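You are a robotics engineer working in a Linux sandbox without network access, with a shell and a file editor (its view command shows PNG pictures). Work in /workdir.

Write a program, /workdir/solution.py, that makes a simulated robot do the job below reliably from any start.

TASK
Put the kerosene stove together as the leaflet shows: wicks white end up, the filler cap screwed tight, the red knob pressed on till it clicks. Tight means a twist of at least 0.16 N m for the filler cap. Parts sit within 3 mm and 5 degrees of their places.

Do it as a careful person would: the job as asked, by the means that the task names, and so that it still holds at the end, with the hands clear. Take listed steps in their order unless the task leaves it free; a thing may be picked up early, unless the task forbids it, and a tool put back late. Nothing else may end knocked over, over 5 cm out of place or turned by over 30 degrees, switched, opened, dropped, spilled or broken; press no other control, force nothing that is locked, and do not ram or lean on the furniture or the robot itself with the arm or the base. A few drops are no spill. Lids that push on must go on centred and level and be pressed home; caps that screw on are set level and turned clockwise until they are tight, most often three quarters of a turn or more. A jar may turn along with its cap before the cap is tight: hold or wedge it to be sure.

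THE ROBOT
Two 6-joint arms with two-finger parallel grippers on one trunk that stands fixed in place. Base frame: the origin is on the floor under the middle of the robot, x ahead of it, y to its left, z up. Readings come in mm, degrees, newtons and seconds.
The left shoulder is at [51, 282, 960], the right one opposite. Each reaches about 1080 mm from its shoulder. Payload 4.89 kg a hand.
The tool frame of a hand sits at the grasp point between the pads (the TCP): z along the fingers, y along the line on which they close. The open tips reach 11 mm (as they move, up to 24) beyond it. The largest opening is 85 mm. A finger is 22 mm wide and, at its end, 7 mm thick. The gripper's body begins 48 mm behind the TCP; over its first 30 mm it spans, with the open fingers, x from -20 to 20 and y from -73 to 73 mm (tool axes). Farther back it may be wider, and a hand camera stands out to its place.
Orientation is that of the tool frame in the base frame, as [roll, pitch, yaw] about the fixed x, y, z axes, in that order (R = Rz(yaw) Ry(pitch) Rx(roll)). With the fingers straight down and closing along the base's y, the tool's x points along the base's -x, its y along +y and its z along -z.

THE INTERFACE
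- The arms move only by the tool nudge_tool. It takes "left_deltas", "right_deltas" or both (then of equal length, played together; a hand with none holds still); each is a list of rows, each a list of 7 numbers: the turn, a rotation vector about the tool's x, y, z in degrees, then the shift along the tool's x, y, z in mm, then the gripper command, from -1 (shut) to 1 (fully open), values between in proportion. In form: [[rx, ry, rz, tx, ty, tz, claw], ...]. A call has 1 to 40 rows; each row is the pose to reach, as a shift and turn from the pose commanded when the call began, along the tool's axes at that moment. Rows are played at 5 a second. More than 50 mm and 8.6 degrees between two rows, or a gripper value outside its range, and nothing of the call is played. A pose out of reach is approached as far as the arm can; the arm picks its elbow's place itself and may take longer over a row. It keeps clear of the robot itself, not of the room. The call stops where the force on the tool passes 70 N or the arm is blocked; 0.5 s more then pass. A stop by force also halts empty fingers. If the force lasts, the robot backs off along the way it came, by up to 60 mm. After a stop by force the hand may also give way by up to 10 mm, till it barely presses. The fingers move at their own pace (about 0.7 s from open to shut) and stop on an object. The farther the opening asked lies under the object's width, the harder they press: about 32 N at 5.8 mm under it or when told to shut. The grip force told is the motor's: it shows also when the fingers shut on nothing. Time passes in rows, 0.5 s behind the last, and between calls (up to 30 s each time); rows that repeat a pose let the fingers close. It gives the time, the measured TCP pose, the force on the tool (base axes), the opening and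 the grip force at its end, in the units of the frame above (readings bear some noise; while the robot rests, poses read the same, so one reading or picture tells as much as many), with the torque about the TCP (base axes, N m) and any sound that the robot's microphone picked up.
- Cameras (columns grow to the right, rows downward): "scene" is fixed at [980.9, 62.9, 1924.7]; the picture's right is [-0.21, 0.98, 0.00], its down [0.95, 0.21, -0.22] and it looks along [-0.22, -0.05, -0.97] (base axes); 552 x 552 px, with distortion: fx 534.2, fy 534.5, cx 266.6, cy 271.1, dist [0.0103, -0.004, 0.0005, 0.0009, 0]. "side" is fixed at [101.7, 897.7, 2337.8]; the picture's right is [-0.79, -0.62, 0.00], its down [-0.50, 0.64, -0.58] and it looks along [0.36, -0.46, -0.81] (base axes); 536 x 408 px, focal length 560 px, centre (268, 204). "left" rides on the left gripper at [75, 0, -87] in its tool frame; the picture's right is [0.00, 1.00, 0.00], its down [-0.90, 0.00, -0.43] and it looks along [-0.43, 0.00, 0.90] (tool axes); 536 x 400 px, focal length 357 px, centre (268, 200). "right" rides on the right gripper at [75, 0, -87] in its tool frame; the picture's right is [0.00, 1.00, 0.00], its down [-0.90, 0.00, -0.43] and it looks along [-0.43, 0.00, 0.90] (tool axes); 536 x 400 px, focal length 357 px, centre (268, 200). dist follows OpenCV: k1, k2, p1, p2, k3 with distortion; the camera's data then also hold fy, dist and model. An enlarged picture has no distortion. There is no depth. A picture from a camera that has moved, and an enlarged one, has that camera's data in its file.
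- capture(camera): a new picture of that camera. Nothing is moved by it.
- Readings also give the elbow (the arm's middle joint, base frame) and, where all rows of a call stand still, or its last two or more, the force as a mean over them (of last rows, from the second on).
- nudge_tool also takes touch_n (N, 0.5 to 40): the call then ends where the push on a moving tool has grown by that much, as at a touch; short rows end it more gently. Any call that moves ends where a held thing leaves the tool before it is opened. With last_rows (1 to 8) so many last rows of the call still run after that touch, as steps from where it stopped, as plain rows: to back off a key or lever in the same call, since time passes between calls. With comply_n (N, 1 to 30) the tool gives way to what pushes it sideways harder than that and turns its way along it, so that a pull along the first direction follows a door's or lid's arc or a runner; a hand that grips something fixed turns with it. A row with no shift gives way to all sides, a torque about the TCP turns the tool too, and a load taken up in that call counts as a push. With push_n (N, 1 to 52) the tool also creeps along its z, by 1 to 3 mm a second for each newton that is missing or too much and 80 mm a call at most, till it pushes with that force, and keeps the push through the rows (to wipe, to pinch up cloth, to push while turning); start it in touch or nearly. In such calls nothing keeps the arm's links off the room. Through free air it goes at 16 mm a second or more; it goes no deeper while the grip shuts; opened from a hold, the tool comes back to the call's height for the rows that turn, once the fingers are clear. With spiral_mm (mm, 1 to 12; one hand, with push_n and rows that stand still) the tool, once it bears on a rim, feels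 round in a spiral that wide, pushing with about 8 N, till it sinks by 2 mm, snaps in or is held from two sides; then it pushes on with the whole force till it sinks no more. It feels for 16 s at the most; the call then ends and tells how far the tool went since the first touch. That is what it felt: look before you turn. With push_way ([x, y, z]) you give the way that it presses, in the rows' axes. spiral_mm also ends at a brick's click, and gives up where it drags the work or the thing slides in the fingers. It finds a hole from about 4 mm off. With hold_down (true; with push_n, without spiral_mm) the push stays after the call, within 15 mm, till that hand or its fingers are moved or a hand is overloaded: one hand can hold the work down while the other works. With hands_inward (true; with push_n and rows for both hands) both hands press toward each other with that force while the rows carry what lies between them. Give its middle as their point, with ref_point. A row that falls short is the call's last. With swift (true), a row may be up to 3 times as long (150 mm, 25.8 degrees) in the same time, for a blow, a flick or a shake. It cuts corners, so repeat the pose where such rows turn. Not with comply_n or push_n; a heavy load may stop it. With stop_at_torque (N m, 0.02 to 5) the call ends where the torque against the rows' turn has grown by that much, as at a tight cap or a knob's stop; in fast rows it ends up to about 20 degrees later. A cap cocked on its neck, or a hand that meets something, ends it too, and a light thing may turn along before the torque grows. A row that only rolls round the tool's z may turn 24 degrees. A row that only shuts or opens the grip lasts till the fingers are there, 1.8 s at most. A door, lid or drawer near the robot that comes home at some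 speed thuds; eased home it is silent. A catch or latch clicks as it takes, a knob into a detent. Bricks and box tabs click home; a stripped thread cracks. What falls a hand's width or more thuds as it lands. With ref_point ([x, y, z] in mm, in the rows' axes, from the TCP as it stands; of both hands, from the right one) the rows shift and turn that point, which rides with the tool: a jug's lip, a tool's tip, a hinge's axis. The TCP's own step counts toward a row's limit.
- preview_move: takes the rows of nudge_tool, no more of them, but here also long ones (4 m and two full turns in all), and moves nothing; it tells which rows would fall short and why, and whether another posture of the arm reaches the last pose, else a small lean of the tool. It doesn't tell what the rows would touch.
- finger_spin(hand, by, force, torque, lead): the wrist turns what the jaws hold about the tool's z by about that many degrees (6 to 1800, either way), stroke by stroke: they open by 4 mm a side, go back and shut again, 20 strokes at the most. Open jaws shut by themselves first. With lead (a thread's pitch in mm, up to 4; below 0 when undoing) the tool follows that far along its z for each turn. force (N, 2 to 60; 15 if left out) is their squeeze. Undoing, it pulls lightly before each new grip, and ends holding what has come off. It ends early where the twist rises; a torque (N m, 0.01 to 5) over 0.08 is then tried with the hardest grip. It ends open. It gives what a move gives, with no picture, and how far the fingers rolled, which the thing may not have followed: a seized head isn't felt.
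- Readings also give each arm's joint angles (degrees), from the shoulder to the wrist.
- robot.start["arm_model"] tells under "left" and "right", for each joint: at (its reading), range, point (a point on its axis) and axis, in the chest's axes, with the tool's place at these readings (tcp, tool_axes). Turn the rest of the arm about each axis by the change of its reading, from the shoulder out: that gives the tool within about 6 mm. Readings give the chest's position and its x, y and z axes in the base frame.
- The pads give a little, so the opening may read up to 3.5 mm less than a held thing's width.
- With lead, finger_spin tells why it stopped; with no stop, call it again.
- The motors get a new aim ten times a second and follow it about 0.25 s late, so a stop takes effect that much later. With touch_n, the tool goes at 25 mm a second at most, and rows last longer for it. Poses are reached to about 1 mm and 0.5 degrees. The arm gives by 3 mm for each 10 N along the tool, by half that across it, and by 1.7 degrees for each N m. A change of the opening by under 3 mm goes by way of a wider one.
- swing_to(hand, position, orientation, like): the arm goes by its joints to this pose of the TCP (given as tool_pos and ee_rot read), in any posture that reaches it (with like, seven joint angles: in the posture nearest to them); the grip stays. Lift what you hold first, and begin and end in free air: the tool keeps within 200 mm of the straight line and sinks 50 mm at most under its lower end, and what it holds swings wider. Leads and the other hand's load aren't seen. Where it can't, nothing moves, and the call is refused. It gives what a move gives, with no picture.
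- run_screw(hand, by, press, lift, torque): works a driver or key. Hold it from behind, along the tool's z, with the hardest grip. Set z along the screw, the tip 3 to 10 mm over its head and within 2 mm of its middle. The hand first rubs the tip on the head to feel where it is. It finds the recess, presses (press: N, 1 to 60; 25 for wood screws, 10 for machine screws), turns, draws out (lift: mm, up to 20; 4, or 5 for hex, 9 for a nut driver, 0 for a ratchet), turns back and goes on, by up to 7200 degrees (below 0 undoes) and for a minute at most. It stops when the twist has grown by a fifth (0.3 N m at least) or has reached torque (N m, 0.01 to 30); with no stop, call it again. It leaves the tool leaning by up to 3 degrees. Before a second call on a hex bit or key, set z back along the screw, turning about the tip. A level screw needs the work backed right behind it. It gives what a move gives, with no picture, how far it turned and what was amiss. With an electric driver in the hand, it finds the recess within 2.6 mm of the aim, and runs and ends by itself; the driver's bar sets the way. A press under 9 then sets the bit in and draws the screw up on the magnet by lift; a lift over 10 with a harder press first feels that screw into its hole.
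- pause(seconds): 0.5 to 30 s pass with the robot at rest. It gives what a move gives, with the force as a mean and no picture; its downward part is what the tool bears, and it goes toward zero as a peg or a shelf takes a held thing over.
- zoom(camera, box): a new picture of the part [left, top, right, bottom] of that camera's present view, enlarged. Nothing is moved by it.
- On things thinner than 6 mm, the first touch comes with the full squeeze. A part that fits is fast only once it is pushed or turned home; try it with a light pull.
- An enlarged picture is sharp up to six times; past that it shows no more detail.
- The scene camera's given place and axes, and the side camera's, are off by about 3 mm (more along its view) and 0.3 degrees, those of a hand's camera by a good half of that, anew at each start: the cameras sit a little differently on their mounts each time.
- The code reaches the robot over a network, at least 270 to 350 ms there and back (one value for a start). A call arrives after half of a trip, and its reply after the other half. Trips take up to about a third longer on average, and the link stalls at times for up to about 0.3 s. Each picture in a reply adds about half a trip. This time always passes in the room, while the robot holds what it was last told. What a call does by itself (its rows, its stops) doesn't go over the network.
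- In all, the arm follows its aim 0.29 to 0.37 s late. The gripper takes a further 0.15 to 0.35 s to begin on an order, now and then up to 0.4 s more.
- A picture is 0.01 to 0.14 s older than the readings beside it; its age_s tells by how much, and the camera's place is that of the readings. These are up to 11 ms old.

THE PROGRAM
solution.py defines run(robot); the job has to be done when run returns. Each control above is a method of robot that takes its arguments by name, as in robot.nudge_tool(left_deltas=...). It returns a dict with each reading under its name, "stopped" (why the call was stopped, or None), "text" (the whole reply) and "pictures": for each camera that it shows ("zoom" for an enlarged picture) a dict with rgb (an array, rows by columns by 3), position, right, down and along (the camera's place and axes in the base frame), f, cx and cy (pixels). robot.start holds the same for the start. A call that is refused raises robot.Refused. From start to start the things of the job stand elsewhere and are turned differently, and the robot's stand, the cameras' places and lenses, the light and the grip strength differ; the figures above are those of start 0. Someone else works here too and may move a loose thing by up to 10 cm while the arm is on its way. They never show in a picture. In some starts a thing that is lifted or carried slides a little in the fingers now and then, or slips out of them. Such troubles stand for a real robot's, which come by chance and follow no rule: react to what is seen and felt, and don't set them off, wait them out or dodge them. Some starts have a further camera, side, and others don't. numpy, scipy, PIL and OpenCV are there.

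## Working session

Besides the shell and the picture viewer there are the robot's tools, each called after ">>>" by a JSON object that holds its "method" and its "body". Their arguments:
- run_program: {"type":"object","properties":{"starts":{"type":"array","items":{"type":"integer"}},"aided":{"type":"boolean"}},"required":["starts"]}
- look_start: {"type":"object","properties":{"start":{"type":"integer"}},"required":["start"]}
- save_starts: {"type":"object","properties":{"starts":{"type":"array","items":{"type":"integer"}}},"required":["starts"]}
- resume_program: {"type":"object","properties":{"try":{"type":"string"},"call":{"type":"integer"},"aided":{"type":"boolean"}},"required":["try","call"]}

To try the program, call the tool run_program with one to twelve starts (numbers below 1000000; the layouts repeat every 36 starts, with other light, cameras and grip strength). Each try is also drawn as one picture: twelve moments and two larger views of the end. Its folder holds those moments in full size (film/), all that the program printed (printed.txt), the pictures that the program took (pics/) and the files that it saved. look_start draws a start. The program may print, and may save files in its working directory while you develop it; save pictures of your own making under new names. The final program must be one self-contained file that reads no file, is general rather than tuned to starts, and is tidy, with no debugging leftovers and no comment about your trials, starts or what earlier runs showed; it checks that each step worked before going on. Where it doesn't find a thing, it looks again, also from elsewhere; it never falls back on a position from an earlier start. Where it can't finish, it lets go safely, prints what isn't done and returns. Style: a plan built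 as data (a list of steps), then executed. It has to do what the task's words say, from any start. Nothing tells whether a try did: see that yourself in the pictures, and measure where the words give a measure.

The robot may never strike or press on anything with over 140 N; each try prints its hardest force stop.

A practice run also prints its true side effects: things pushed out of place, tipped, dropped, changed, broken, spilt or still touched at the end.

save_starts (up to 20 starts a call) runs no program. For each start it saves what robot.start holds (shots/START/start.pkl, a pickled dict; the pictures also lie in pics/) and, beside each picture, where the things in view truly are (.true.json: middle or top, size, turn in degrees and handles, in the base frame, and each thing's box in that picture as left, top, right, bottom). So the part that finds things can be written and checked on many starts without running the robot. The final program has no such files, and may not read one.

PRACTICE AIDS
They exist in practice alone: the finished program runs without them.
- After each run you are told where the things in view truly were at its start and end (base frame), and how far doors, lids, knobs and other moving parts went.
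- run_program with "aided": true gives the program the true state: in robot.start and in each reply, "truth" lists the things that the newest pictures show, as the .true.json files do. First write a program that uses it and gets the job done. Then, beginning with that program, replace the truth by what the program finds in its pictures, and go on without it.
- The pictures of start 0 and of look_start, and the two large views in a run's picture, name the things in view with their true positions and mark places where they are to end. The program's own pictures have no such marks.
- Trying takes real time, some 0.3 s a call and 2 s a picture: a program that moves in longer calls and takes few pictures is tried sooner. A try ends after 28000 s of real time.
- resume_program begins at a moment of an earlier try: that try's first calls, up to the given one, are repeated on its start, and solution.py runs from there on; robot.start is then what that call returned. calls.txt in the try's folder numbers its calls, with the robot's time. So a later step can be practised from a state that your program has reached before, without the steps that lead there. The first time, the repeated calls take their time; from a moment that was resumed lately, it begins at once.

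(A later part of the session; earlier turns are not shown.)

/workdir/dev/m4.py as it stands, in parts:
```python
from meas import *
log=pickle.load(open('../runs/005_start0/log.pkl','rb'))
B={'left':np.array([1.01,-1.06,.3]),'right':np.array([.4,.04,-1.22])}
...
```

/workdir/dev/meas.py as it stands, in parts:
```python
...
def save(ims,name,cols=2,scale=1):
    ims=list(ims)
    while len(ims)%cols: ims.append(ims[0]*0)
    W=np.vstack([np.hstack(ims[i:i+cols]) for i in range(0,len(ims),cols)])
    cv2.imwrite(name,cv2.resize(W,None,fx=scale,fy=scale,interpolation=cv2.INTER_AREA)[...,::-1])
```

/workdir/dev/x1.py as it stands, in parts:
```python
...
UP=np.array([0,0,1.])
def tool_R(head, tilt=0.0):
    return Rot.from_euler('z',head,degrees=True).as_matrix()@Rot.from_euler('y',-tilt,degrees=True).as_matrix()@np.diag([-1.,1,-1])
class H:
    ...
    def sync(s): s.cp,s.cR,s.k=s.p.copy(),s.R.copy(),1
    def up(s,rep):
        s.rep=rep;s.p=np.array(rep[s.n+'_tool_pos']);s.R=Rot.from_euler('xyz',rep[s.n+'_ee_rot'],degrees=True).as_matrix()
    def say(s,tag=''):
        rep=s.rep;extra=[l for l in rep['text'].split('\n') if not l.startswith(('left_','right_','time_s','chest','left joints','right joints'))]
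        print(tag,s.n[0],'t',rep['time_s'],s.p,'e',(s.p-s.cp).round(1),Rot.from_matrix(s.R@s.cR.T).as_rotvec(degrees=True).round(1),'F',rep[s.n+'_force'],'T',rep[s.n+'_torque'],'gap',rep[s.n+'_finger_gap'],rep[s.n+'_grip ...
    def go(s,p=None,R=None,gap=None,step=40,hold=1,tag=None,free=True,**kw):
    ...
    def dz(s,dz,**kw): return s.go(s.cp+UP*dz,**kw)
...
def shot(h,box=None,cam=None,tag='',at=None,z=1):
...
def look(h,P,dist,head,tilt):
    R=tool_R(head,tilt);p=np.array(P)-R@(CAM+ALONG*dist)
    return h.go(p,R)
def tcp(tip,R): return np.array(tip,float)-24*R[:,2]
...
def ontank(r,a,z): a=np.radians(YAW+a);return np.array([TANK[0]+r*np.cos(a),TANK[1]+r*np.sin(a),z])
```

>>> {"method": "run_program", "body": {"starts": [0], "aided": true}}

```text
start 0: the program ran to its end; ended at 93 s after 55 calls; force stops 4, the hardest at 97 N; side effects: none; picture: runs/008_start0/film.png
truly, at the start (base frame, mm): stove tank middle [841.0, 45.0, 794.0], turned -93.0 degrees; wick middle [658.0, -181.0, 766.0], turned -93.0 degrees; wick middle [657.0, -217.0, 766.0], turned -93.0 degrees; wick middle [655.0, -253.0, 766.0], turned -93.0 degrees; wick middle [653.0, -288.0, 766.0], turned -93.0 degrees; wick middle [696.0, -182.0, 766.0], turned -93.0 degrees; wick middle [695.0, -218.0, 766.0], turned -93.0 degrees; wick middle [693.0, -254.0, 766.0], turned -93.0 degrees; wick middle [691.0, -290.0, 766.0], turned -93.0 degrees; inner chimney middle [788.0, -356.0, 777.0], turned 46.0 degrees; outer chimney middle [955.0, -352.0, 787.0], turned -153.0 degrees; heat shield middle [948.0, -183.0, 795.0], turned -88.0 degrees; flame spreader middle [784.0, -260.0, 753.0], turned -93.0 degrees; stove post middle [674.0, 434.0, 818.0], turned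 -93.0 degrees; stove post middle [672.0, 388.0, 818.0], turned -93.0 degrees; stove post middle [670.0, 342.0, 818.0], turned -93.0 degrees
truly, at the end (base frame, mm): stove tank middle [841.0, 45.0, 794.0], turned -93.0 degrees; wick middle [658.0, -181.0, 766.0], turned -93.0 degrees; wick middle [657.0, -217.0, 766.0], turned -93.0 degrees; wick middle [655.0, -253.0, 766.0], turned -93.0 degrees; wick middle [653.0, -288.0, 766.0], turned -93.0 degrees; wick middle [696.0, -182.0, 766.0], turned -93.0 degrees; wick middle [695.0, -218.0, 766.0], turned -93.0 degrees; wick middle [693.0, -254.0, 766.0], turned -93.0 degrees; wick middle [691.0, -290.0, 766.0], turned -93.0 degrees; inner chimney middle [788.0, -356.0, 777.0], turned 46.0 degrees; outer chimney middle [955.0, -352.0, 787.0], turned -153.0 degrees; heat shield middle [948.0, -183.0, 795.0], turned -88.0 degrees; flame spreader middle [784.0, -260.0, 753.0], turned -93.0 degrees; stove post middle [674.0, 434.0, 818.0], turned -93.0 degrees; stove post middle [672.0, 388.0, 818.0], turned -93.0 degrees; stove post middle [670.0, 342.0, 818.0], turned -93.0 degrees
0.3] e [13.1  5.  -0.1] [-3.9  0.5  1.1] F [17.6, -1.5, 0.1] T [-0.19, 0.87, 0.71] gap 54.3 31.7 stops so far: 4, the hardest at 97 N
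turn l t 72.5 [762.5  98.3 901.6] e [16.8  8.7  1.2] [ -1.2  -7.7 -15.2] F [31.1, 4.2, 0.3] T [-0.53, 1.96, 0.83] gap 49.1 31.7 stops so far: 4, the hardest at 97 N
turn l t 74.8 [769.8 106.2 906.3] e [24.1 16.6  5.9] [  5.6 -22.9 -32.5] F [49.0, 20.8, 3.9] T [0.28, -0.95, 0.49] gap 5.1 31.2 stops so far: 4, the hardest at 97 N
turn l t 76.3 [770.1 103.8 907.5] e [24.4 14.2  7.1] [  9.4 -30.9 -45.8] F [46.9, 20.9, 6.2] T [0.29, -0.84, 0.49] gap 0.0 21.0 left hand out of reach, approached as far as the arm can: row 3 (row 3: joint 6 at its end (1 is at the shoulder); short by 2.0 mm and 4.0 degrees) | stops so far: 4, the hardest at 97 N
turn l t 77.5 [770.2 103.  908.1] e [24.5 13.4  7.7] [  9.9 -31.  -45.9] F [48.4, 22.1, 6.9] T [0.26, -0.84, 0.44] gap 0.0 21.5 left hand out of reach, approached as far as the arm can: row 1 (row 1: joint 6 at its end (1 is at the shoulder); short by 1.0 mm and 6.0 degrees) | stops so far: 4, the hardest at 97 N
turn l t 78.6 [769.5 102.2 907.7] e [23.8 12.6  7.3] [ 10.2 -31.4 -45.9] F [49.4, 23.0, 7.0] T [0.35, -0.87, 0.5] gap 0.0 21.2 left hand out of reach, approached as far as the arm can: row 1 (row 1: joint 6 at its end (1 is at the shoulder); short by 2.0 mm and 6.0 degrees) | stops so far: 4, the hardest at 97 N
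turn l t 79.8 [769.6 101.7 907.7] e [23.9 12.1  7.3] [ 10.3 -31.9 -46.3] F [48.8, 25.1, 7.1] T [0.39, -0.9, 0.49] gap 0.0 21.2 left hand out of reach, approached as far as the arm can: row 1 (row 1: joint 6 at its end (1 is at the shoulder); short by 1.0 mm and 6.0 degrees) | stops so far: 4, the hardest at 97 N
turn l t 80.9 [769.6 100.7 908. ] e [23.9 11.1  7.6] [ 11.2 -32.1 -46.4] F [49.3, 26.9, 7.8] T [0.36, -0.87, 0.46] gap 0.0 21.1 left hand out of reach, approached as far as the arm can: row 1 (row 1: joint 6 at its end (1 is at the shoulder); short by 2.0 mm and 6.0 degrees) | stops so far: 4, the hardest at 97 N
spin l t 83.9 [786.5 104.1 910.1] e [0. 0. 0.] [0. 0. 0.] F [4.8, 0.1, 3.5] T [-0.24, -0.23, 0.04] gap 0.0 21.4 stops so far: 4, the hardest at 97 N | fingers rolled: 0.0 | strokes: 0 | stopped: the jaws are shut, and hold nothing
spin l t 87.5 [789.2 103.  911.3] e [0. 0. 0.] [0. 0. 0.] F [2.6, -0.3, 0.8] T [-0.13, -0.18, 0.05] gap 0.0 21.2 stops so far: 4, the hardest at 97 N | fingers rolled: 0.0 | strokes: 0 | stopped: the jaws are shut, and hold nothing
```

```bash
cd /workdir; cat > dev/lm.py <<'E'
import sys,pickle
from meas import *
log=pickle.load(open(sys.argv[1]+'/log.pkl','rb'))
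sel=eval(sys.argv[4]) if len(sys.argv)>4 else range(len(log))
ims=[]
for i in sel:
    im=cv2.resize(log[i]['pic']['rgb'],(536,400));cv2.putText(im,f"{i} {log[i]['tag']}",(5,20),0,.7,(255,255,0),2);ims.append(im)
save(ims,'/workdir/pics/a.png',int(sys.argv[2]),float(sys.argv[3]))
E
head -16 runs/008_start0/printed.txt; python3 dev/lm.py runs/008_start0 4 0.7
```

```text
grip knob r t 8.5 [ 703.3 -429.2  768.6] e [ 0.7  0.1 -0.2] [-0.1 -0.1 -0.1] F [0.4, -0.4, -0.6] T [0.0, 0.01, 0.02] gap 26.8 32.0 
lift r t 10.5 [ 702.7 -430.7  924.7] e [ 0.3 -1.1  0.5] [-0. -0. -0.] F [-0.3, -0.6, 0.4] T [0.0, 0.01, -0.02] gap 26.8 31.7 
over r t 16.7 [740.4  50.9 867.2] e [0.1 0.  0.2] [-0. -0. -0.] F [-0.7, -1.1, -0.6] T [0.02, 0.0, 0.0] gap 26.8 31.6 
touch r t 22.6 [742.2  46.2 861.4] e [ 1.9 -4.7  0. ] [ 0.8  0.6 -0.4] F [1.0, -0.6, 0.8] T [0.11, 0.07, 0.01] gap 26.8 31.5 stopped in row 6 (right hand): the force on the tool changed by as much as was asked (hand on the other arm); the commanded pose now lies on the row's line, as far along as the tool got
press r t 24.2 [742.1  46.6 861.3] e [ 1.8 -4.3  1.4] [ 0.9  0.5 -0.3] F [-1.0, 0.0, 2.4] T [-0.01, -0.03, 0.01] gap 26.8 31.9 
press r t 25.7 [742.2  46.5 861.3] e [ 1.9 -4.4  2.9] [ 0.9  0.5 -0.3] F [-0.5, -1.0, 4.3] T [0.02, -0.01, 0.0] gap 26.8 31.9 
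press r t 27.3 [742.   46.5 861.2] e [ 1.7 -4.4  4.3] [ 0.9  0.3 -0.4] F [0.1, -0.3, 8.2] T [0.01, 0.0, 0.01] gap 26.8 32.2 
press r t 28.8 [742.2  46.6 861.2] e [ 1.9 -4.3  5.8] [ 0.9  0.4 -0.3] F [-1.4, -0.8, 9.7] T [0.01, 0.06, 0.0] gap 26.8 32.2 
press r t 30.4 [742.6  46.7 861.2] e [ 2.3 -4.2  7.3] [ 0.9  0.4 -0.3] F [-1.5, -0.4, 13.1] T [0.03, 0.06, -0.01] gap 26.8 31.5 
press r t 31.9 [742.7  46.7 861.2] e [ 2.4 -4.2  8.8] [ 1.   0.3 -0.3] F [0.1, -1.8, 16.7] T [0.04, 0.09, 0.0] gap 26.8 32.0 
press r t 33.5 [742.7  46.6 861.3] e [ 2.4 -4.3 10.4] [ 1.   0.3 -0.3] F [-0.6, -1.1, 19.1] T [0.02, 0.08, 0.01] gap 26.8 31.4 
press r t 35.1 [743.   46.7 861.2] e [ 2.7 -4.2 11.8] [ 1.1  0.2 -0.3] F [-1.7, -0.8, 19.5] T [0.04, 0.08, 0.02] gap 26.8 32.1 
press r t 36.7 [743.1  47.1 860.6] e [ 2.8 -3.8 12.7] [ 1.1 -0.  -0.4] F [0.8, -1.0, 21.6] T [0.05, 0.06, 0.04] gap 26.6 31.7 
open r t 39.6 [743.4  46.3 858.5] e [ 3.1 -4.6 10.6] [ 0.8 -0.  -0.4] F [2.0, -2.4, -4.7] T [-0.1, -0.07, -0.03] gap 44.8 0.1 
grip cap l t 54.4 [706.2  67.9 884.8] e [-0.6  0.1  4.7] [-3.1 -2.3  0.4] F [9.9, 6.1, 2.4] T [-0.32, 1.03, -0.4] gap 28.5 31.9 stops so far: 2, the hardest at 82 N
lift l t 55.8 [704.9  71.5 906.6] e [-1.9  3.7  0. ] [-1.1 -1.8  1.9] F [21.5, 5.4, -33.5] T [0.5, 0.87, 0.36] gap 27.5 31.4 left hand out of reach, approached as far as the arm can: row 2 (row 2: the arm would meet the other arm; short by 36.0 mm and 0.0 degrees) | stops so far: 2, the hardest at 82 N
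```

View /workdir/pics/a.png

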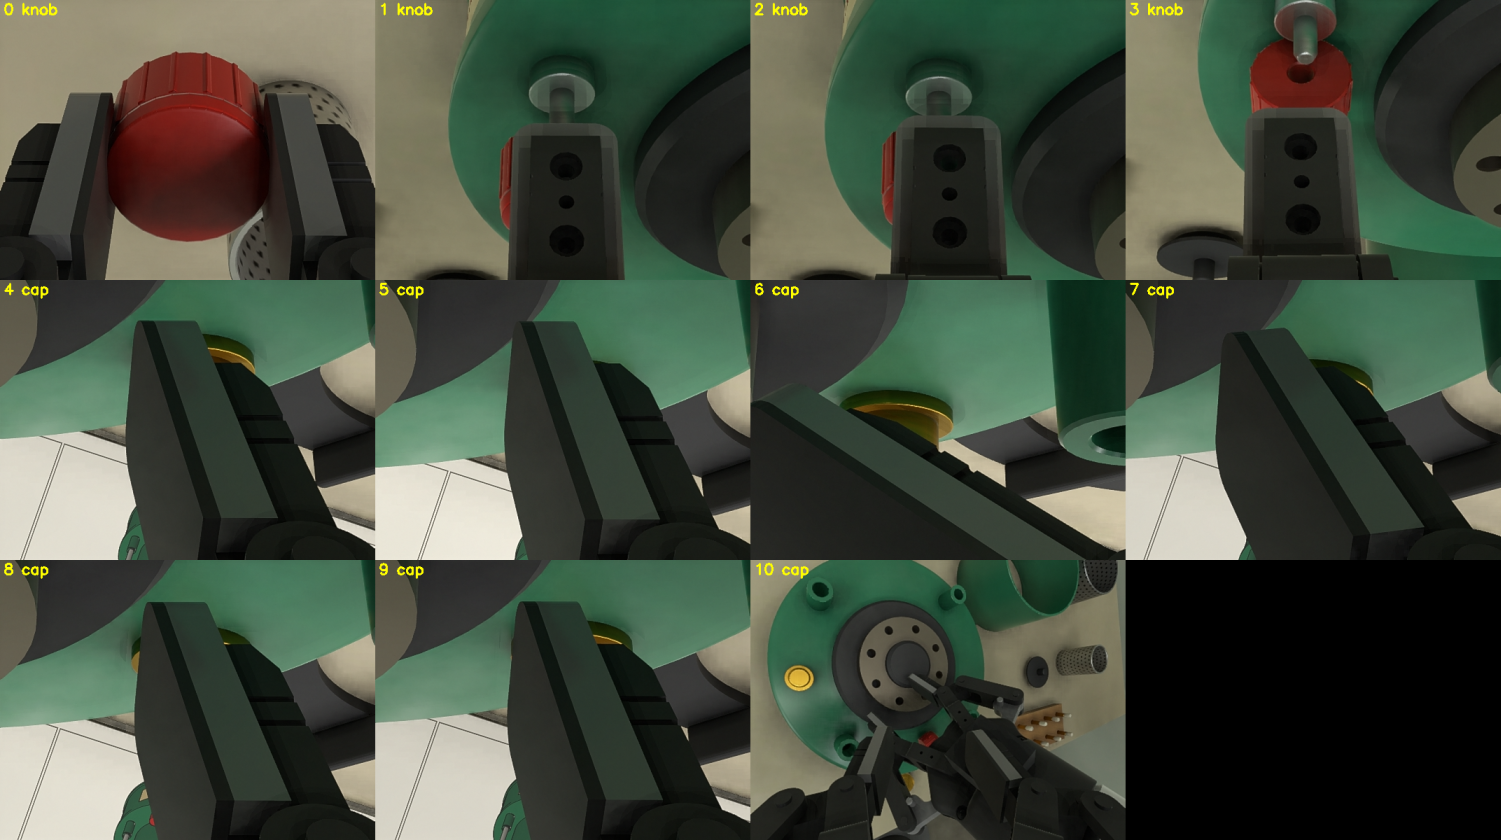

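```bash
cd /workdir; cat > dev/e5.py <<'E'
def run(robot):
    L=H(robot,'left');h=H(robot,'right')
    L.go([600,400,1000])
    R=tool_R(20,0)
    h.go(tcp([702.3,-429.3,800],R),R,gap=45);h.go(tcp([702.3,-429.3,745],R),step=15);h.go(gap=0,hold=0,tag='grip knob')
    h.go(tcp([702.3,-429.3,900],R),tag='lift')
    S=ontank(101,0,0)
    h.go(tcp(S+UP*900,R));h.go(tcp(S+UP*843,R),step=15,tag='over');shot(h,tag='knob',at=S+UP*835,z=3)
    h.dz(-20,step=1,touch_n=3,tag='touch');shot(h,tag='knob',at=S+UP*835,z=3)
    for i in range(9):
        h.dz(-2,hold=2,tag='press',free=False)
        if h.rep['right_force'][2]>30: break
    shot(h,tag='knob',at=S+UP*835,z=3)
    h.sync();h.go(gap=45,hold=0,tag='open');h.dz(60);shot(h,tag='knob',at=S+UP*835,z=4)
    h.go([620,-350,950])
    g=L;R=tool_R(-20,0)
    g.go(tcp([676.7,49.8,900],R),R,gap=48);g.go(tcp([676.7,49.8,744],R),step=20);g.go(gap=0,hold=0,tag='grip cap')
    g.dz(150,tag='lift');N=ontank(101.2,-90.1,0)
    g.go(tcp(N+UP*890,R));g.go(tcp(N+UP*838,R),step=15,tag='over')
    shot(g,tag='cap',at=N+UP*828,z=3)
    g.dz(-20,step=1,touch_n=4,tag='touch');shot(g,tag='cap',at=N+UP*828,z=3)
    for i in range(7):
        R=g.cR@Rot.from_euler('z',20,degrees=True).as_matrix()
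        g.go(g.cp-UP*0.1,R,tag='turn',free=False)
    shot(g,tag='cap',at=N+UP*828,z=3)
    for i in range(2):
        g.up(robot.finger_spin(hand='left',by=720,force=20,torque=0.25,lead=1.5));g.sync();g.say('spin')
        shot(g,tag='cap',at=N+UP*828,z=3)
    g.go(gap=48,hold=0);g.dz(80);shot(g,tag='cap',at=N+UP*828,z=4)
E
cat dev/x1.py dev/e5.py > solution.py
```

```text
(no output)
```

>>> {"method": "run_program", "body": {"starts": [0], "aided": true}}

```text
start 0: the program ran to its end; ended at 165 s after 48 calls; force stops 0; side effects: none; picture: runs/009_start0/film.png
truly, at the start (base frame, mm): stove tank middle [841.0, 45.0, 794.0], turned -93.0 degrees; wick middle [658.0, -181.0, 766.0], turned -93.0 degrees; wick middle [657.0, -217.0, 766.0], turned -93.0 degrees; wick middle [655.0, -253.0, 766.0], turned -93.0 degrees; wick middle [653.0, -288.0, 766.0], turned -93.0 degrees; wick middle [696.0, -182.0, 766.0], turned -93.0 degrees; wick middle [695.0, -218.0, 766.0], turned -93.0 degrees; wick middle [693.0, -254.0, 766.0], turned -93.0 degrees; wick middle [691.0, -290.0, 766.0], turned -93.0 degrees; inner chimney middle [788.0, -356.0, 777.0], turned 46.0 degrees; outer chimney middle [955.0, -352.0, 787.0], turned -153.0 degrees; heat shield middle [948.0, -183.0, 795.0], turned -88.0 degrees; flame spreader middle [784.0, -260.0, 753.0], turned -93.0 degrees; stove post middle [674.0, 434.0, 818.0], turned -93.0 degrees; stove post middle [672.0, 388.0, 818.0], turned -93.0 degrees; stove post middle [670.0, 342.0, 818.0], turned -93.0 degrees
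truly, at the end (base frame, mm): stove tank middle [841.0, 46.0, 794.0], turned -93.0 degrees; wick middle [658.0, -181.0, 766.0], turned -93.0 degrees; wick middle [657.0, -217.0, 766.0], turned -93.0 degrees; wick middle [655.0, -253.0, 766.0], turned -93.0 degrees; wick middle [653.0, -288.0, 766.0], turned -93.0 degrees; wick middle [696.0, -182.0, 766.0], turned -93.0 degrees; wick middle [695.0, -218.0, 766.0], turned -93.0 degrees; wick middle [693.0, -254.0, 766.0], turned -93.0 degrees; wick middle [691.0, -290.0, 766.0], turned -93.0 degrees; inner chimney middle [788.0, -356.0, 777.0], turned 46.0 degrees; outer chimney middle [955.0, -352.0, 787.0], turned -153.0 degrees; heat shield middle [948.0, -183.0, 795.0], turned -88.0 degrees; flame spreader middle [784.0, -260.0, 753.0], turned -93.0 degrees; stove post middle [674.0, 434.0, 818.0], turned -93.0 degrees; stove post middle [672.0, 388.0, 818.0], turned -93.0 degrees; stove post middle [670.0, 342.0, 818.0], turned -93.0 degrees
 0.3 0.8] [ 0.  -0.2 -0. ] F [3.8, 0.8, 0.7] T [0.06, -0.08, 0.02] gap 26.9 31.6 
press r t 29.2 [741.2  51.6 849.7] e [0.9 0.7 1.6] [-0.2 -0.3 -0. ] F [4.6, 2.9, 3.5] T [-0.12, -0.05, 0.01] gap 26.9 31.6 heard: snap
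press r t 30.8 [741.2  51.6 849.7] e [0.9 0.7 3.6] [-0.1 -0.4 -0. ] F [5.2, 1.5, 5.7] T [-0.07, -0.05, 0.06] gap 26.9 31.7 
press r t 32.3 [741.2  51.6 849.6] e [0.9 0.7 5.5] [-0.  -0.4 -0. ] F [4.2, 1.4, 8.9] T [-0.07, -0.07, 0.01] gap 26.9 31.9 
press r t 33.9 [741.2  51.6 849.6] e [0.9 0.7 7.5] [ 0.1 -0.4 -0. ] F [3.4, -0.1, 12.4] T [-0.05, -0.01, 0.04] gap 26.6 32.0 
open r t 36.6 [741.2  51.6 849.5] e [ 0.   0.  -0.1] [ 0.  -0.1  0. ] F [-0.3, -0.5, 0.3] T [-0.02, 0.0, -0.03] gap 45.3 0.2 
grip cap l t 50.3 [677.8  49.8 767.8] e [ 0.8  0.  -0.1] [-0. -0. -0.] F [-0.6, -0.5, 0.2] T [-0.05, -0.01, 0.0] gap 28.6 31.6 
lift l t 52.3 [676.2  49.6 917.7] e [-0.6 -0.1 -0.2] [ 0.   0.1 -0. ] F [-0.4, 0.1, -0.3] T [0.0, 0.01, -0.01] gap 28.6 31.0 
over l t 56.3 [847.  146.6 861.4] e [ 0.1  0.2 -0.5] [-0. -0. -0.] F [0.3, -0.5, -0.7] T [0.0, -0.01, 0.0] gap 28.6 31.7 
touch l t 60.2 [847.1 145.9 852.1] e [ 0.2 -0.5  0. ] [-0. -0. -0.] F [0.7, -0.8, 0.2] T [0.01, -0.02, -0.01] gap 28.6 31.9 stopped in row 12 (left hand): TOUCH
turn l t 62.5 [846.9 145.6 852. ] e [-0.  -0.8  0. ] [-0.2 -0.   0.2] F [1.1, -3.3, 0.0] T [-0.02, 0.0, 0.01] gap 28.6 31.2 
turn l t 64.3 [846.6 145.4 851.9] e [-0.3 -1.   0. ] [-0.2 -0.1 -0.1] F [0.5, -2.6, -0.4] T [-0.09, 0.1, 0.02] gap 28.6 31.8 
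turn l t 66.0 [846.4 145.5 851.7] e [-0.5 -0.9 -0.1] [-0.2  0.   0.3] F [-2.1, -2.7, -0.5] T [0.0, -0.03, 0.04] gap 28.6 31.7 
turn l t 67.8 [846.1 145.5 851.6] e [-0.8 -0.9 -0.1] [-0.2  0.2 -0.1] F [-6.1, -3.2, -0.3] T [-0.02, 0.14, 0.04] gap 28.6 31.5 
turn l t 69.5 [846.  145.5 851.4] e [-0.9 -0.9 -0.2] [-0.1  0.3 -0.2] F [-6.3, -1.0, 1.2] T [-0.02, 0.16, 0.01] gap 28.6 31.9 
turn l t 71.3 [845.8 145.7 851.2] e [-1.1 -0.7 -0.3] [ 0.   0.4 -0.1] F [-5.8, -0.8, 1.1] T [-0.06, 0.18, -0.02] gap 28.6 31.9 
turn l t 73.0 [845.6 146.  851.1] e [-1.3 -0.4 -0.3] [0.2 0.3 0.1] F [-4.8, -1.3, -1.0] T [-0.05, 0.19, 0.05] gap 28.6 30.9 
spin l t 124.9 [846.7 146.6 848.1] e [0. 0. 0.] [0. 0. 0.] F [0.2, 0.0, 0.0] T [0.01, -0.03, -0.02] gap 41.8 0.1 fingers rolled: 720.0 | strokes: 5
spin l t 159.9 [846.3 146.6 847.5] e [0. 0. 0.] [0. 0. 0.] F [0.5, 1.4, -0.2] T [-0.02, 0.03, -0.05] gap 41.8 0.0 fingers rolled: 204.0 | strokes: 4 | stopped: the twist at the wrist rose to the torque asked for
```

```bash
cd /workdir; head -16 runs/009_start0/printed.txt; python3 dev/lm.py runs/009_start0 5 0.6
```

```text
grip knob r t 8.3 [ 703.4 -429.   768.5] e [ 0.7  0.2 -0.2] [-0. -0. -0.] F [0.2, 0.0, 0.7] T [-0.03, -0.02, 0.04] gap 26.9 31.6 
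lift r t 10.2 [ 702.7 -430.5  924.2] e [ 0.3 -0.9  0.2] [ 0.1 -0.  -0. ] F [-0.7, 0.9, 0.0] T [0.0, -0.01, 0.0] gap 26.9 31.8 
over r t 15.9 [740.4  50.9 866. ] e [ 0.1  0.  -0.8] [ 0. -0. -0.] F [0.1, -0.1, -0.4] T [-0.02, 0.0, 0.0] gap 26.9 31.7 
touch r t 19.3 [740.6  51.  860.1] e [0.3 0.1 0. ] [ 0.1 -0.1 -0. ] F [1.3, 0.7, 1.4] T [0.01, -0.02, 0.01] gap 26.9 31.4 stopped in row 10 (right hand): TOUCH
press r t 21.5 [740.5  51.  859.7] e [0.2 0.1 1.6] [ 0.  -0.3 -0. ] F [3.3, 0.3, 2.4] T [0.01, -0.13, -0.01] gap 26.9 31.5 
press r t 23.1 [740.5  51.3 858.7] e [0.2 0.4 2.6] [ 0.1 -0.5 -0.1] F [5.8, 2.4, 2.4] T [0.07, -0.19, -0.02] gap 26.9 32.3 
press r t 24.6 [740.5  51.1 856.2] e [0.2 0.2 2.1] [ 0.1 -0.5 -0.1] F [6.7, 2.2, 1.7] T [0.05, -0.13, -0.02] gap 26.9 31.8 
press r t 26.1 [740.7  51.2 853.5] e [0.4 0.3 1.4] [ 0.1 -0.5 -0.1] F [5.6, 1.7, 1.0] T [0.08, -0.14, -0.03] gap 26.9 31.8 
press r t 27.7 [740.6  51.2 850.9] e [0.3 0.3 0.8] [ 0.  -0.2 -0. ] F [3.8, 0.8, 0.7] T [0.06, -0.08, 0.02] gap 26.9 31.6 
press r t 29.2 [741.2  51.6 849.7] e [0.9 0.7 1.6] [-0.2 -0.3 -0. ] F [4.6, 2.9, 3.5] T [-0.12, -0.05, 0.01] gap 26.9 31.6 heard: snap
press r t 30.8 [741.2  51.6 849.7] e [0.9 0.7 3.6] [-0.1 -0.4 -0. ] F [5.2, 1.5, 5.7] T [-0.07, -0.05, 0.06] gap 26.9 31.7 
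press r t 32.3 [741.2  51.6 849.6] e [0.9 0.7 5.5] [-0.  -0.4 -0. ] F [4.2, 1.4, 8.9] T [-0.07, -0.07, 0.01] gap 26.9 31.9 
press r t 33.9 [741.2  51.6 849.6] e [0.9 0.7 7.5] [ 0.1 -0.4 -0. ] F [3.4, -0.1, 12.4] T [-0.05, -0.01, 0.04] gap 26.6 32.0 
open r t 36.6 [741.2  51.6 849.5] e [ 0.   0.  -0.1] [ 0.  -0.1  0. ] F [-0.3, -0.5, 0.3] T [-0.02, 0.0, -0.03] gap 45.3 0.2 
grip cap l t 50.3 [677.8  49.8 767.8] e [ 0.8  0.  -0.1] [-0. -0. -0.] F [-0.6, -0.5, 0.2] T [-0.05, -0.01, 0.0] gap 28.6 31.6 
lift l t 52.3 [676.2  49.6 917.7] e [-0.6 -0.1 -0.2] [ 0.   0.1 -0. ] F [-0.4, 0.1, -0.3] T [0.0, 0.01, -0.01] gap 28.6 31.0 
```

View /workdir/pics/a.png

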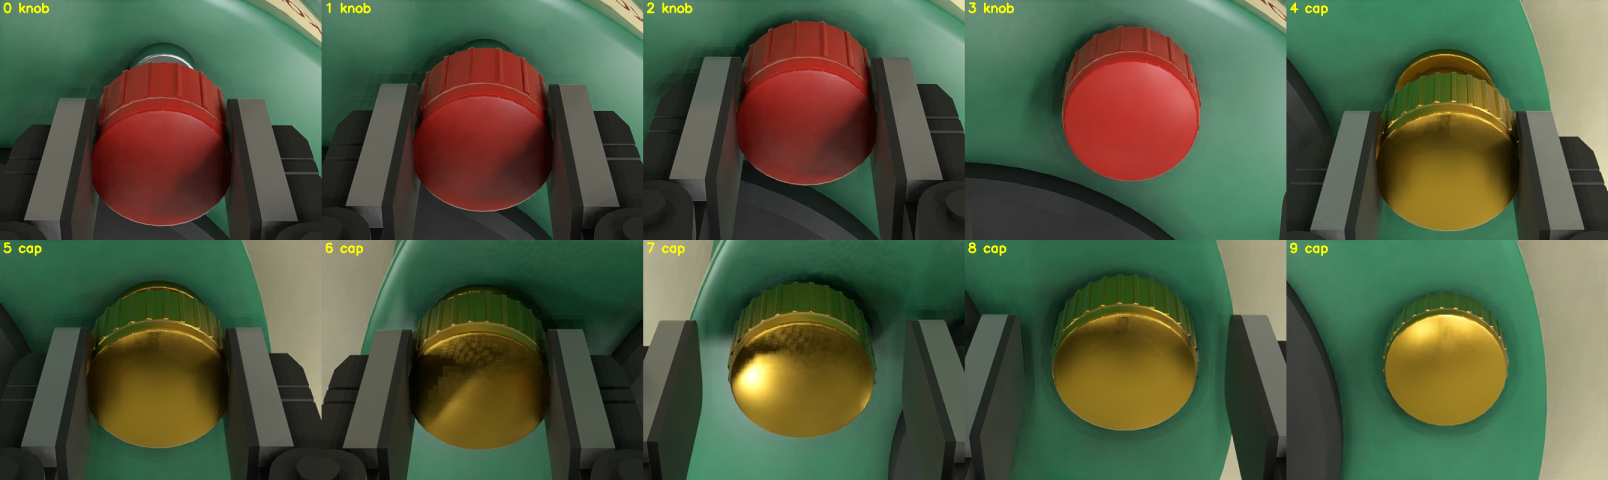

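```bash
cd /workdir
cat > dev/e6.py <<'E'
def run(robot):
    L=H(robot,'left');h=H(robot,'right')
    L.go([600,400,1000],tool_R(0))
    c=np.array([675.0,-235.3,0]);a=np.radians(-93.0);u=np.array([np.cos(a),np.sin(a),0]);v=np.array([-u[1],u[0],0])
    W=[c+u*i+v*j for j in(-19,19) for i in(-54,-18,18,54)]
    offs=[(0,0),(0.7,0),(0,1.2),(-1.5,0),(2.5,0),(0,-2.5),(2,2),(0,0)]
    for k,w in enumerate(W):
        print('wick',k,offs[k])
        R=tool_R(25,18)
        h.go(tcp(w+UP*880,R),R,gap=24);h.go(tcp(w+UP*795,R));h.go(tcp(w+UP*773,R),step=8);h.go(gap=0,hold=0,tag='grip')
        off=h.p-(w+UP*745);off-=R[:,1]*(off@R[:,1]-0)
        h.dz(20,step=5);h.dz(110)
        if k==0: shot(h,tag='wick',at=h.p+40*R[:,2],z=4)
        T=ontank(39,22.5+45*k,0)+[*offs[k],0]+[0,0.3,0]
        h.go(T+off+UP*880);h.go(T+off+UP*844,step=12,tag='over')
        if k in(0,4): shot(h,tag='wick',at=T+UP*845,z=4)
        h.dz(-25,step=1.5,touch_n=3,tag='touch');print('  bottom',(h.p-off-T).round(1))
        if h.p[2]-off[2]>835:
            h.go(push_n=8,spiral_mm=4,push_way=[float(x) for x in h.cR.T@-UP],hold=3,tag='spiral');print('  bottom',(h.p-off-T).round(1))
        h.dz(-5,step=1.5,hold=2,free=False,tag='press');print('  bottom',(h.p-off-T).round(1))
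        h.sync();h.go(gap=22,hold=0);h.dz(50,step=15)
    look(h,ontank(0,0,845),220,25,20);shot(h,tag='done',at=ontank(0,0,845),z=2)
E
cat dev/x1.py dev/e6.py > solution.py
```

```text
(no output)
```

>>> {"method": "resume_program", "body": {"try": "009_start0", "call": 48, "aided": true}}

```text
start 0: the program ran to its end; ended at 423 s after 109 calls; force stops 0; side effects: none; picture: runs/010_start0/film.png
truly, at the start (base frame, mm): stove tank middle [841.0, 45.0, 794.0], turned -93.0 degrees; wick middle [658.0, -181.0, 766.0], turned -93.0 degrees; wick middle [657.0, -217.0, 766.0], turned -93.0 degrees; wick middle [655.0, -253.0, 766.0], turned -93.0 degrees; wick middle [653.0, -288.0, 766.0], turned -93.0 degrees; wick middle [696.0, -182.0, 766.0], turned -93.0 degrees; wick middle [695.0, -218.0, 766.0], turned -93.0 degrees; wick middle [693.0, -254.0, 766.0], turned -93.0 degrees; wick middle [691.0, -290.0, 766.0], turned -93.0 degrees; inner chimney middle [788.0, -356.0, 777.0], turned 46.0 degrees; outer chimney middle [955.0, -352.0, 787.0], turned -153.0 degrees; heat shield middle [948.0, -183.0, 795.0], turned -88.0 degrees; flame spreader middle [784.0, -260.0, 753.0], turned -93.0 degrees; stove post middle [674.0, 434.0, 818.0], turned -93.0 degrees; stove post middle [672.0, 388.0, 818.0], turned -93.0 degrees; stove post middle [670.0, 342.0, 818.0], turned -93.0 degrees
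truly, at the end (base frame, mm): stove tank middle [841.0, 45.0, 794.0], turned -93.0 degrees; wick middle [804.0, 32.0, 846.0], turned -82.0 degrees; wick middle [824.0, 10.0, 846.0], turned -91.0 degrees; wick middle [853.0, 9.0, 846.0], turned -84.0 degrees; wick middle [876.0, 28.0, 846.0], turned -82.0 degrees; wick middle [878.0, 59.0, 846.0], turned -86.0 degrees; wick middle [858.0, 80.0, 846.0], turned -85.0 degrees; wick middle [828.0, 82.0, 846.0], turned -84.0 degrees; wick middle [806.0, 63.0, 846.0], turned -85.0 degrees; inner chimney middle [788.0, -356.0, 777.0], turned 46.0 degrees; outer chimney middle [955.0, -352.0, 787.0], turned -153.0 degrees; heat shield middle [948.0, -183.0, 795.0], turned -88.0 degrees; flame spreader middle [784.0, -260.0, 753.0], turned -93.0 degrees; stove post middle [674.0, 434.0, 818.0], turned -93.0 degrees; stove post middle [672.0, 388.0, 818.0], turned -93.0 degrees; stove post middle [670.0, 342.0, 818.0], turned -93.0 degrees
  bottom [ 3.000e-01 -2.000e-01  8.404e+02]
spiral r t 349.0 [851.7  77.4 875. ] e [0. 0. 0.] [0. 0. 0.] F [-0.4, 0.7, 1.5] T [-0.01, 0.0, 0.02] gap 7.3 32.5 the right tool went since the first touch: [0.8, 2.6, -15.4] | stopped in row 4 (right hand): it sank and bears again, or is held from two sides; the commanded pose is now the measured one
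  bottom [5.000e-01 2.400e+00 8.248e+02]
press r t 351.1 [852.2  77.6 874.9] e [0.5 0.2 4.9] [ 0.1 -0.3 -0. ] F [-0.5, 0.0, 7.2] T [0.03, 0.0, -0.01] gap 7.3 31.8 
  bottom [  1.    2.6 824.7]
wick 6 (2, 2)
grip r t 364.3 [ 686.4 -257.5  795. ] e [ 0.1 -0.  -0.6] [-0.5 -0.1  0. ] F [0.2, -0.2, -0.7] T [-0.01, 0.0, -0.05] gap 8.1 31.1 
over r t 373.2 [823.6  81.  893.2] e [ 0.1 -0.2 -0.6] [-0.1 -0.   0. ] F [-0.5, -0.4, 0.1] T [0.04, 0.01, 0.0] gap 8.1 31.7 
touch r t 375.3 [824.1  81.1 889.8] e [ 0.6 -0.1  0. ] [-0.1 -0.   0. ] F [0.2, 0.1, 0.1] T [0.03, 0.02, -0.03] gap 8.1 31.8 stopped in row 6 (right hand): TOUCH
  bottom [ 6.000e-01 -1.000e-01  8.398e+02]
spiral r t 382.1 [821.4  79.  874.4] e [0. 0. 0.] [0. 0. 0.] F [-0.5, -0.7, 0.3] T [-0.05, -0.01, 0.0] gap 7.7 31.7 the right tool went since the first touch: [-2.6, -2.1, -15.5] | stopped in row 4 (right hand): it sank and bears again, or is held from two sides; the commanded pose is now the measured one
  bottom [ -2.1  -2.2 824.4]
press r t 384.2 [821.5  79.1 874.2] e [0.1 0.1 4.8] [ 0.1 -0.2  0. ] F [-1.9, -0.5, 8.6] T [-0.03, 0.01, -0.02] gap 7.7 31.9 
  bottom [ -2.   -2.1 824.2]
wick 7 (0, 0)
grip r t 396.5 [ 683.4 -293.2  794.9] e [-0.7  0.1 -0.7] [-0.1 -0.   0.1] F [-0.1, 0.0, 0.0] T [0.0, -0.03, 0.01] gap 8.2 32.3 
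over r t 406.1 [799.8  59.  893.1] e [ 1.   0.  -0.6] [-0. -0.  0.] F [0.3, -0.5, -0.6] T [0.02, -0.03, -0.01] gap 8.2 31.9 
touch r t 408.0 [799.6  58.5 889.8] e [ 0.8 -0.5  0. ] [-0. -0.  0.] F [-0.2, -0.8, -0.5] T [-0.02, 0.02, 0.0] gap 8.2 31.8 stopped in row 5 (right hand): TOUCH
  bottom [ 1.200e+00 -5.000e-01  8.399e+02]
spiral r t 413.5 [798.1  59.6 874.4] e [0. 0. 0.] [0. 0. 0.] F [0.4, -0.2, 0.5] T [0.02, 0.01, 0.02] gap 7.6 31.8 the right tool went since the first touch: [-1.4, 1.3, -15.2] | stopped in row 4 (right hand): it sank and bears again, or is held from two sides; the commanded pose is now the measured one
  bottom [-3.000e-01  6.000e-01  8.245e+02]
press r t 415.7 [798.1  59.5 874.2] e [ 0.  -0.1  4.8] [-0.  -0.2 -0. ] F [-1.5, -1.1, 7.9] T [-0.03, -0.03, -0.02] gap 7.6 31.9 
  bottom [-3.000e-01  5.000e-01  8.243e+02]
```

```bash
cd /workdir; head -30 runs/010_start0/printed.txt | grep -v '^over\|^grip'; python3 dev/lm.py runs/010_start0 4 0.8
```

```text
wick 0 (0, 0)
touch r t 183.9 [799.   29.9 888.3] e [1.  0.2 0. ] [ 0. -0.  0.] F [-0.1, -0.1, -0.9] T [0.0, 0.0, -0.01] gap 7.9 32.4 stopped in row 7 (right hand): TOUCH
  bottom [9.000e-01 1.000e-01 8.384e+02]
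spiral r t 193.0 [798.7  28.4 873.9] e [0. 0. 0.] [0. 0. 0.] F [1.2, 0.6, 0.2] T [0.04, 0.01, -0.03] gap 7.8 32.0 the right tool went since the first touch: [0.0, -1.3, -0.8] | stopped in row 4 (right hand): it sank and bears again, or is held from two sides; the commanded pose is now the measured one
  bottom [ 6.00e-01 -1.40e+00  8.24e+02]
press r t 195.1 [798.6  28.4 873.7] e [-0.1  0.   4.8] [ 0.2 -0.1  0. ] F [-1.2, 2.8, 8.1] T [0.08, 0.02, 0.01] gap 7.8 31.9 
  bottom [ 5.000e-01 -1.400e+00  8.238e+02]
wick 1 (0.7, 0)
touch r t 219.1 [817.4   6.6 875.2] e [-0.3 -0.3  0. ] [-0.  0. -0.] F [0.5, 0.8, 0.7] T [-0.02, 0.01, 0.0] gap 8.3 31.8 stopped in row 16 (right hand): TOUCH
  bottom [-1.000e-01 -4.000e-01  8.248e+02]
press r t 221.3 [817.4   6.7 875. ] e [-0.3 -0.2  4.8] [-0.  -0.2 -0. ] F [-1.0, -0.5, 8.3] T [0.01, 0.03, -0.03] gap 8.3 32.0 
  bottom [-1.000e-01 -3.000e-01  8.246e+02]
wick 2 (0, 1.2)
touch r t 244.1 [848.4   6.9 888.9] e [ 0.1 -0.5  0. ] [-0.1  0.1 -0. ] F [-0.7, -0.8, 0.3] T [-0.02, 0.03, 0.06] gap 8.3 31.7 stopped in row 7 (right hand): TOUCH
  bottom [-2.000e-01 -5.000e-01  8.384e+02]
spiral r t 254.1 [850.2   6.6 874.2] e [0. 0. 0.] [0. 0. 0.] F [-1.5, -0.2, 0.5] T [0.02, 0.01, -0.02] gap 7.7 32.2 the right tool went since the first touch: [1.7, -0.4, -1.2] | stopped in row 4 (right hand): it sank and bears again, or is held from two sides; the commanded pose is now the measured one
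  bottom [ 1.600e+00 -8.000e-01  8.237e+02]
press r t 256.2 [850.3   6.8 874. ] e [0.1 0.2 4.8] [0. 0. 0.] F [-4.1, -0.9, 7.9] T [-0.03, 0.09, 0.02] gap 7.7 32.0 
  bottom [ 1.700e+00 -6.000e-01  8.235e+02]
wick 3 (-1.5, 0)
touch r t 279.3 [868.4  25.3 888.1] e [0.5 0.1 0. ] [-0.   0.   0.1] F [0.0, 0.6, 0.3] T [0.01, -0.02, -0.02] gap 7.6 31.8 stopped in row 7 (right hand): TOUCH
  bottom [ 8.000e-01 -0.000e+00  8.385e+02]
```

View /workdir/pics/a.png

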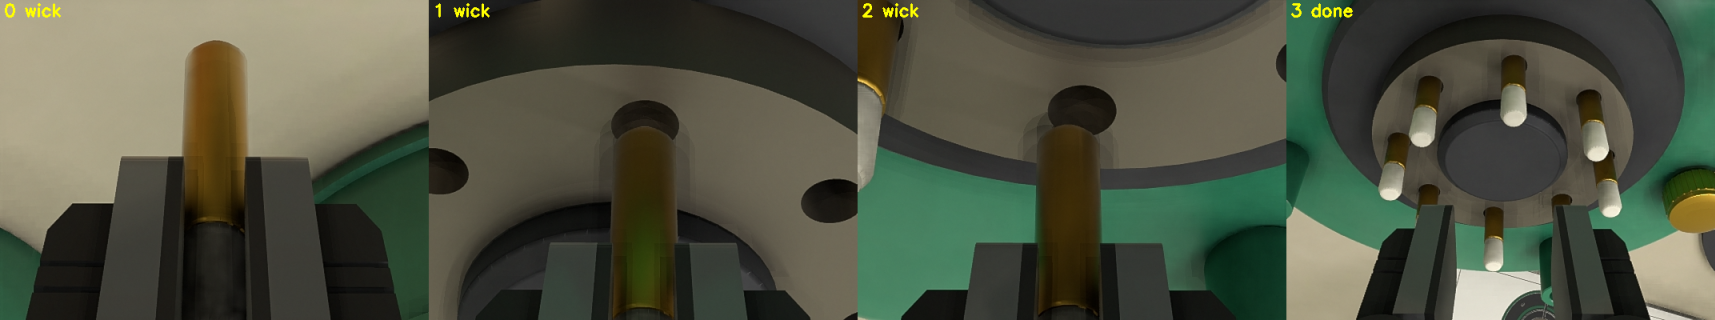

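```bash
cd /workdir
cat > dev/e7.py <<'E'
np.set_printoptions(suppress=True)
def run(robot):
    L=H(robot,'left');h=H(robot,'right')
    L.go([600,420,1000],tool_R(0))
    T=ontank(0,0,0)+[0,.2,0]
    def part(name,c,r,ztip,gap,R0,R1,zover,zlift,rel):
        g=np.array([*c,0])+R0[:,1]*r
        h.go(tcp(g+UP*960,R0),R0,gap=gap);h.go(tcp(g+UP*(ztip+35),R0));h.go(tcp(g+UP*ztip,R0),step=8,tag=name);h.go(gap=0,hold=1,tag='grip')
        off=h.R.T@(h.p-np.array([*c,740]))
        shot(h,tag=name)
        h.dz(15,step=4,free=False);h.dz(zlift-755,tag='lift');shot(h,tag=name)
        h.go(T+R1@off+UP*zlift,R1,step=25);h.go(T+R1@off+UP*zover,step=15,tag='over');shot(h,tag=name)
        h.dz(-30,step=1.5,touch_n=4,tag='touch');print('  bottom',(h.p-R1@off-T).round(1))
        h.dz(-4,step=1.5,hold=2,free=False,tag='press');print('  bottom',(h.p-R1@off-T).round(1))
        h.sync();h.go(gap=rel,hold=1,tag='open');shot(h,tag=name);h.dz(45,step=10,tag='up');h.go([h.cp[0]-50,h.cp[1]-30,1000])
    part('inner',(788.3,-356.1),0,795,75,tool_R(10,15),tool_R(25,15),852,880,70)
    part('spreader',(784.6,-259.9),0,755,30,tool_R(10,15),tool_R(25,15),920,940,28)
    part('outer',(955.2,-351.5),-51.3,815,16,tool_R(10,15),tool_R(25,15),846,945,11)
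    part('shield',(947.9,-182.7),-73.7,830,16,tool_R(15,15),tool_R(25,15),832,945,11)
    h.go([600,-420,1000],tool_R(0))
    g=L
    for k,c in enumerate([(668,296.2),(670.1,342.2),(672.3,388.1),(674.4,434.1)]):
        R=tool_R(-15,25);c=np.array([*c,0])
        g.go(tcp(c+UP*950,R),R,gap=28);g.go(tcp(c+UP*862,R),step=15);g.go(gap=0,hold=0,tag='grip post')
        off=g.p-(c+UP*745);off-=R[:,1]*(off@R[:,1])
        g.dz(35,step=7,free=False);g.dz(80,tag='lift')
        S=ontank(102,[-45,-135,45,135][k],0)+[0,.2,0]
        if k>1: g.dz(75);g.go(S+off+UP*935)
        else: g.go(S+off+UP*860+[0,40,0])
        g.go(S+off+UP*850,step=15,tag='over')
        if k==0: shot(g,tag='post',at=S+UP*845,z=4)
        g.dz(-40,step=1.5,touch_n=7,tag='touch');print('  bottom',(g.p-off-S).round(1))
        if g.p[2]-off[2]>835:
            g.go(push_n=8,spiral_mm=4,push_way=[float(x) for x in g.cR.T@-UP],hold=3,tag='spiral');print('  bottom',(g.p-off-S).round(1))
        g.dz(-4,step=1.5,hold=2,free=False,tag='press');print('  bottom',(g.p-off-S).round(1))
        g.sync();g.go(gap=26,hold=0);g.dz(60,step=15);g.go([700,300,1050])
    shot(g,cam='side',box=[200,150,300,225],tag='all')
E
cat dev/x1.py dev/e7.py > solution.py
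```

```text
(no output)
```

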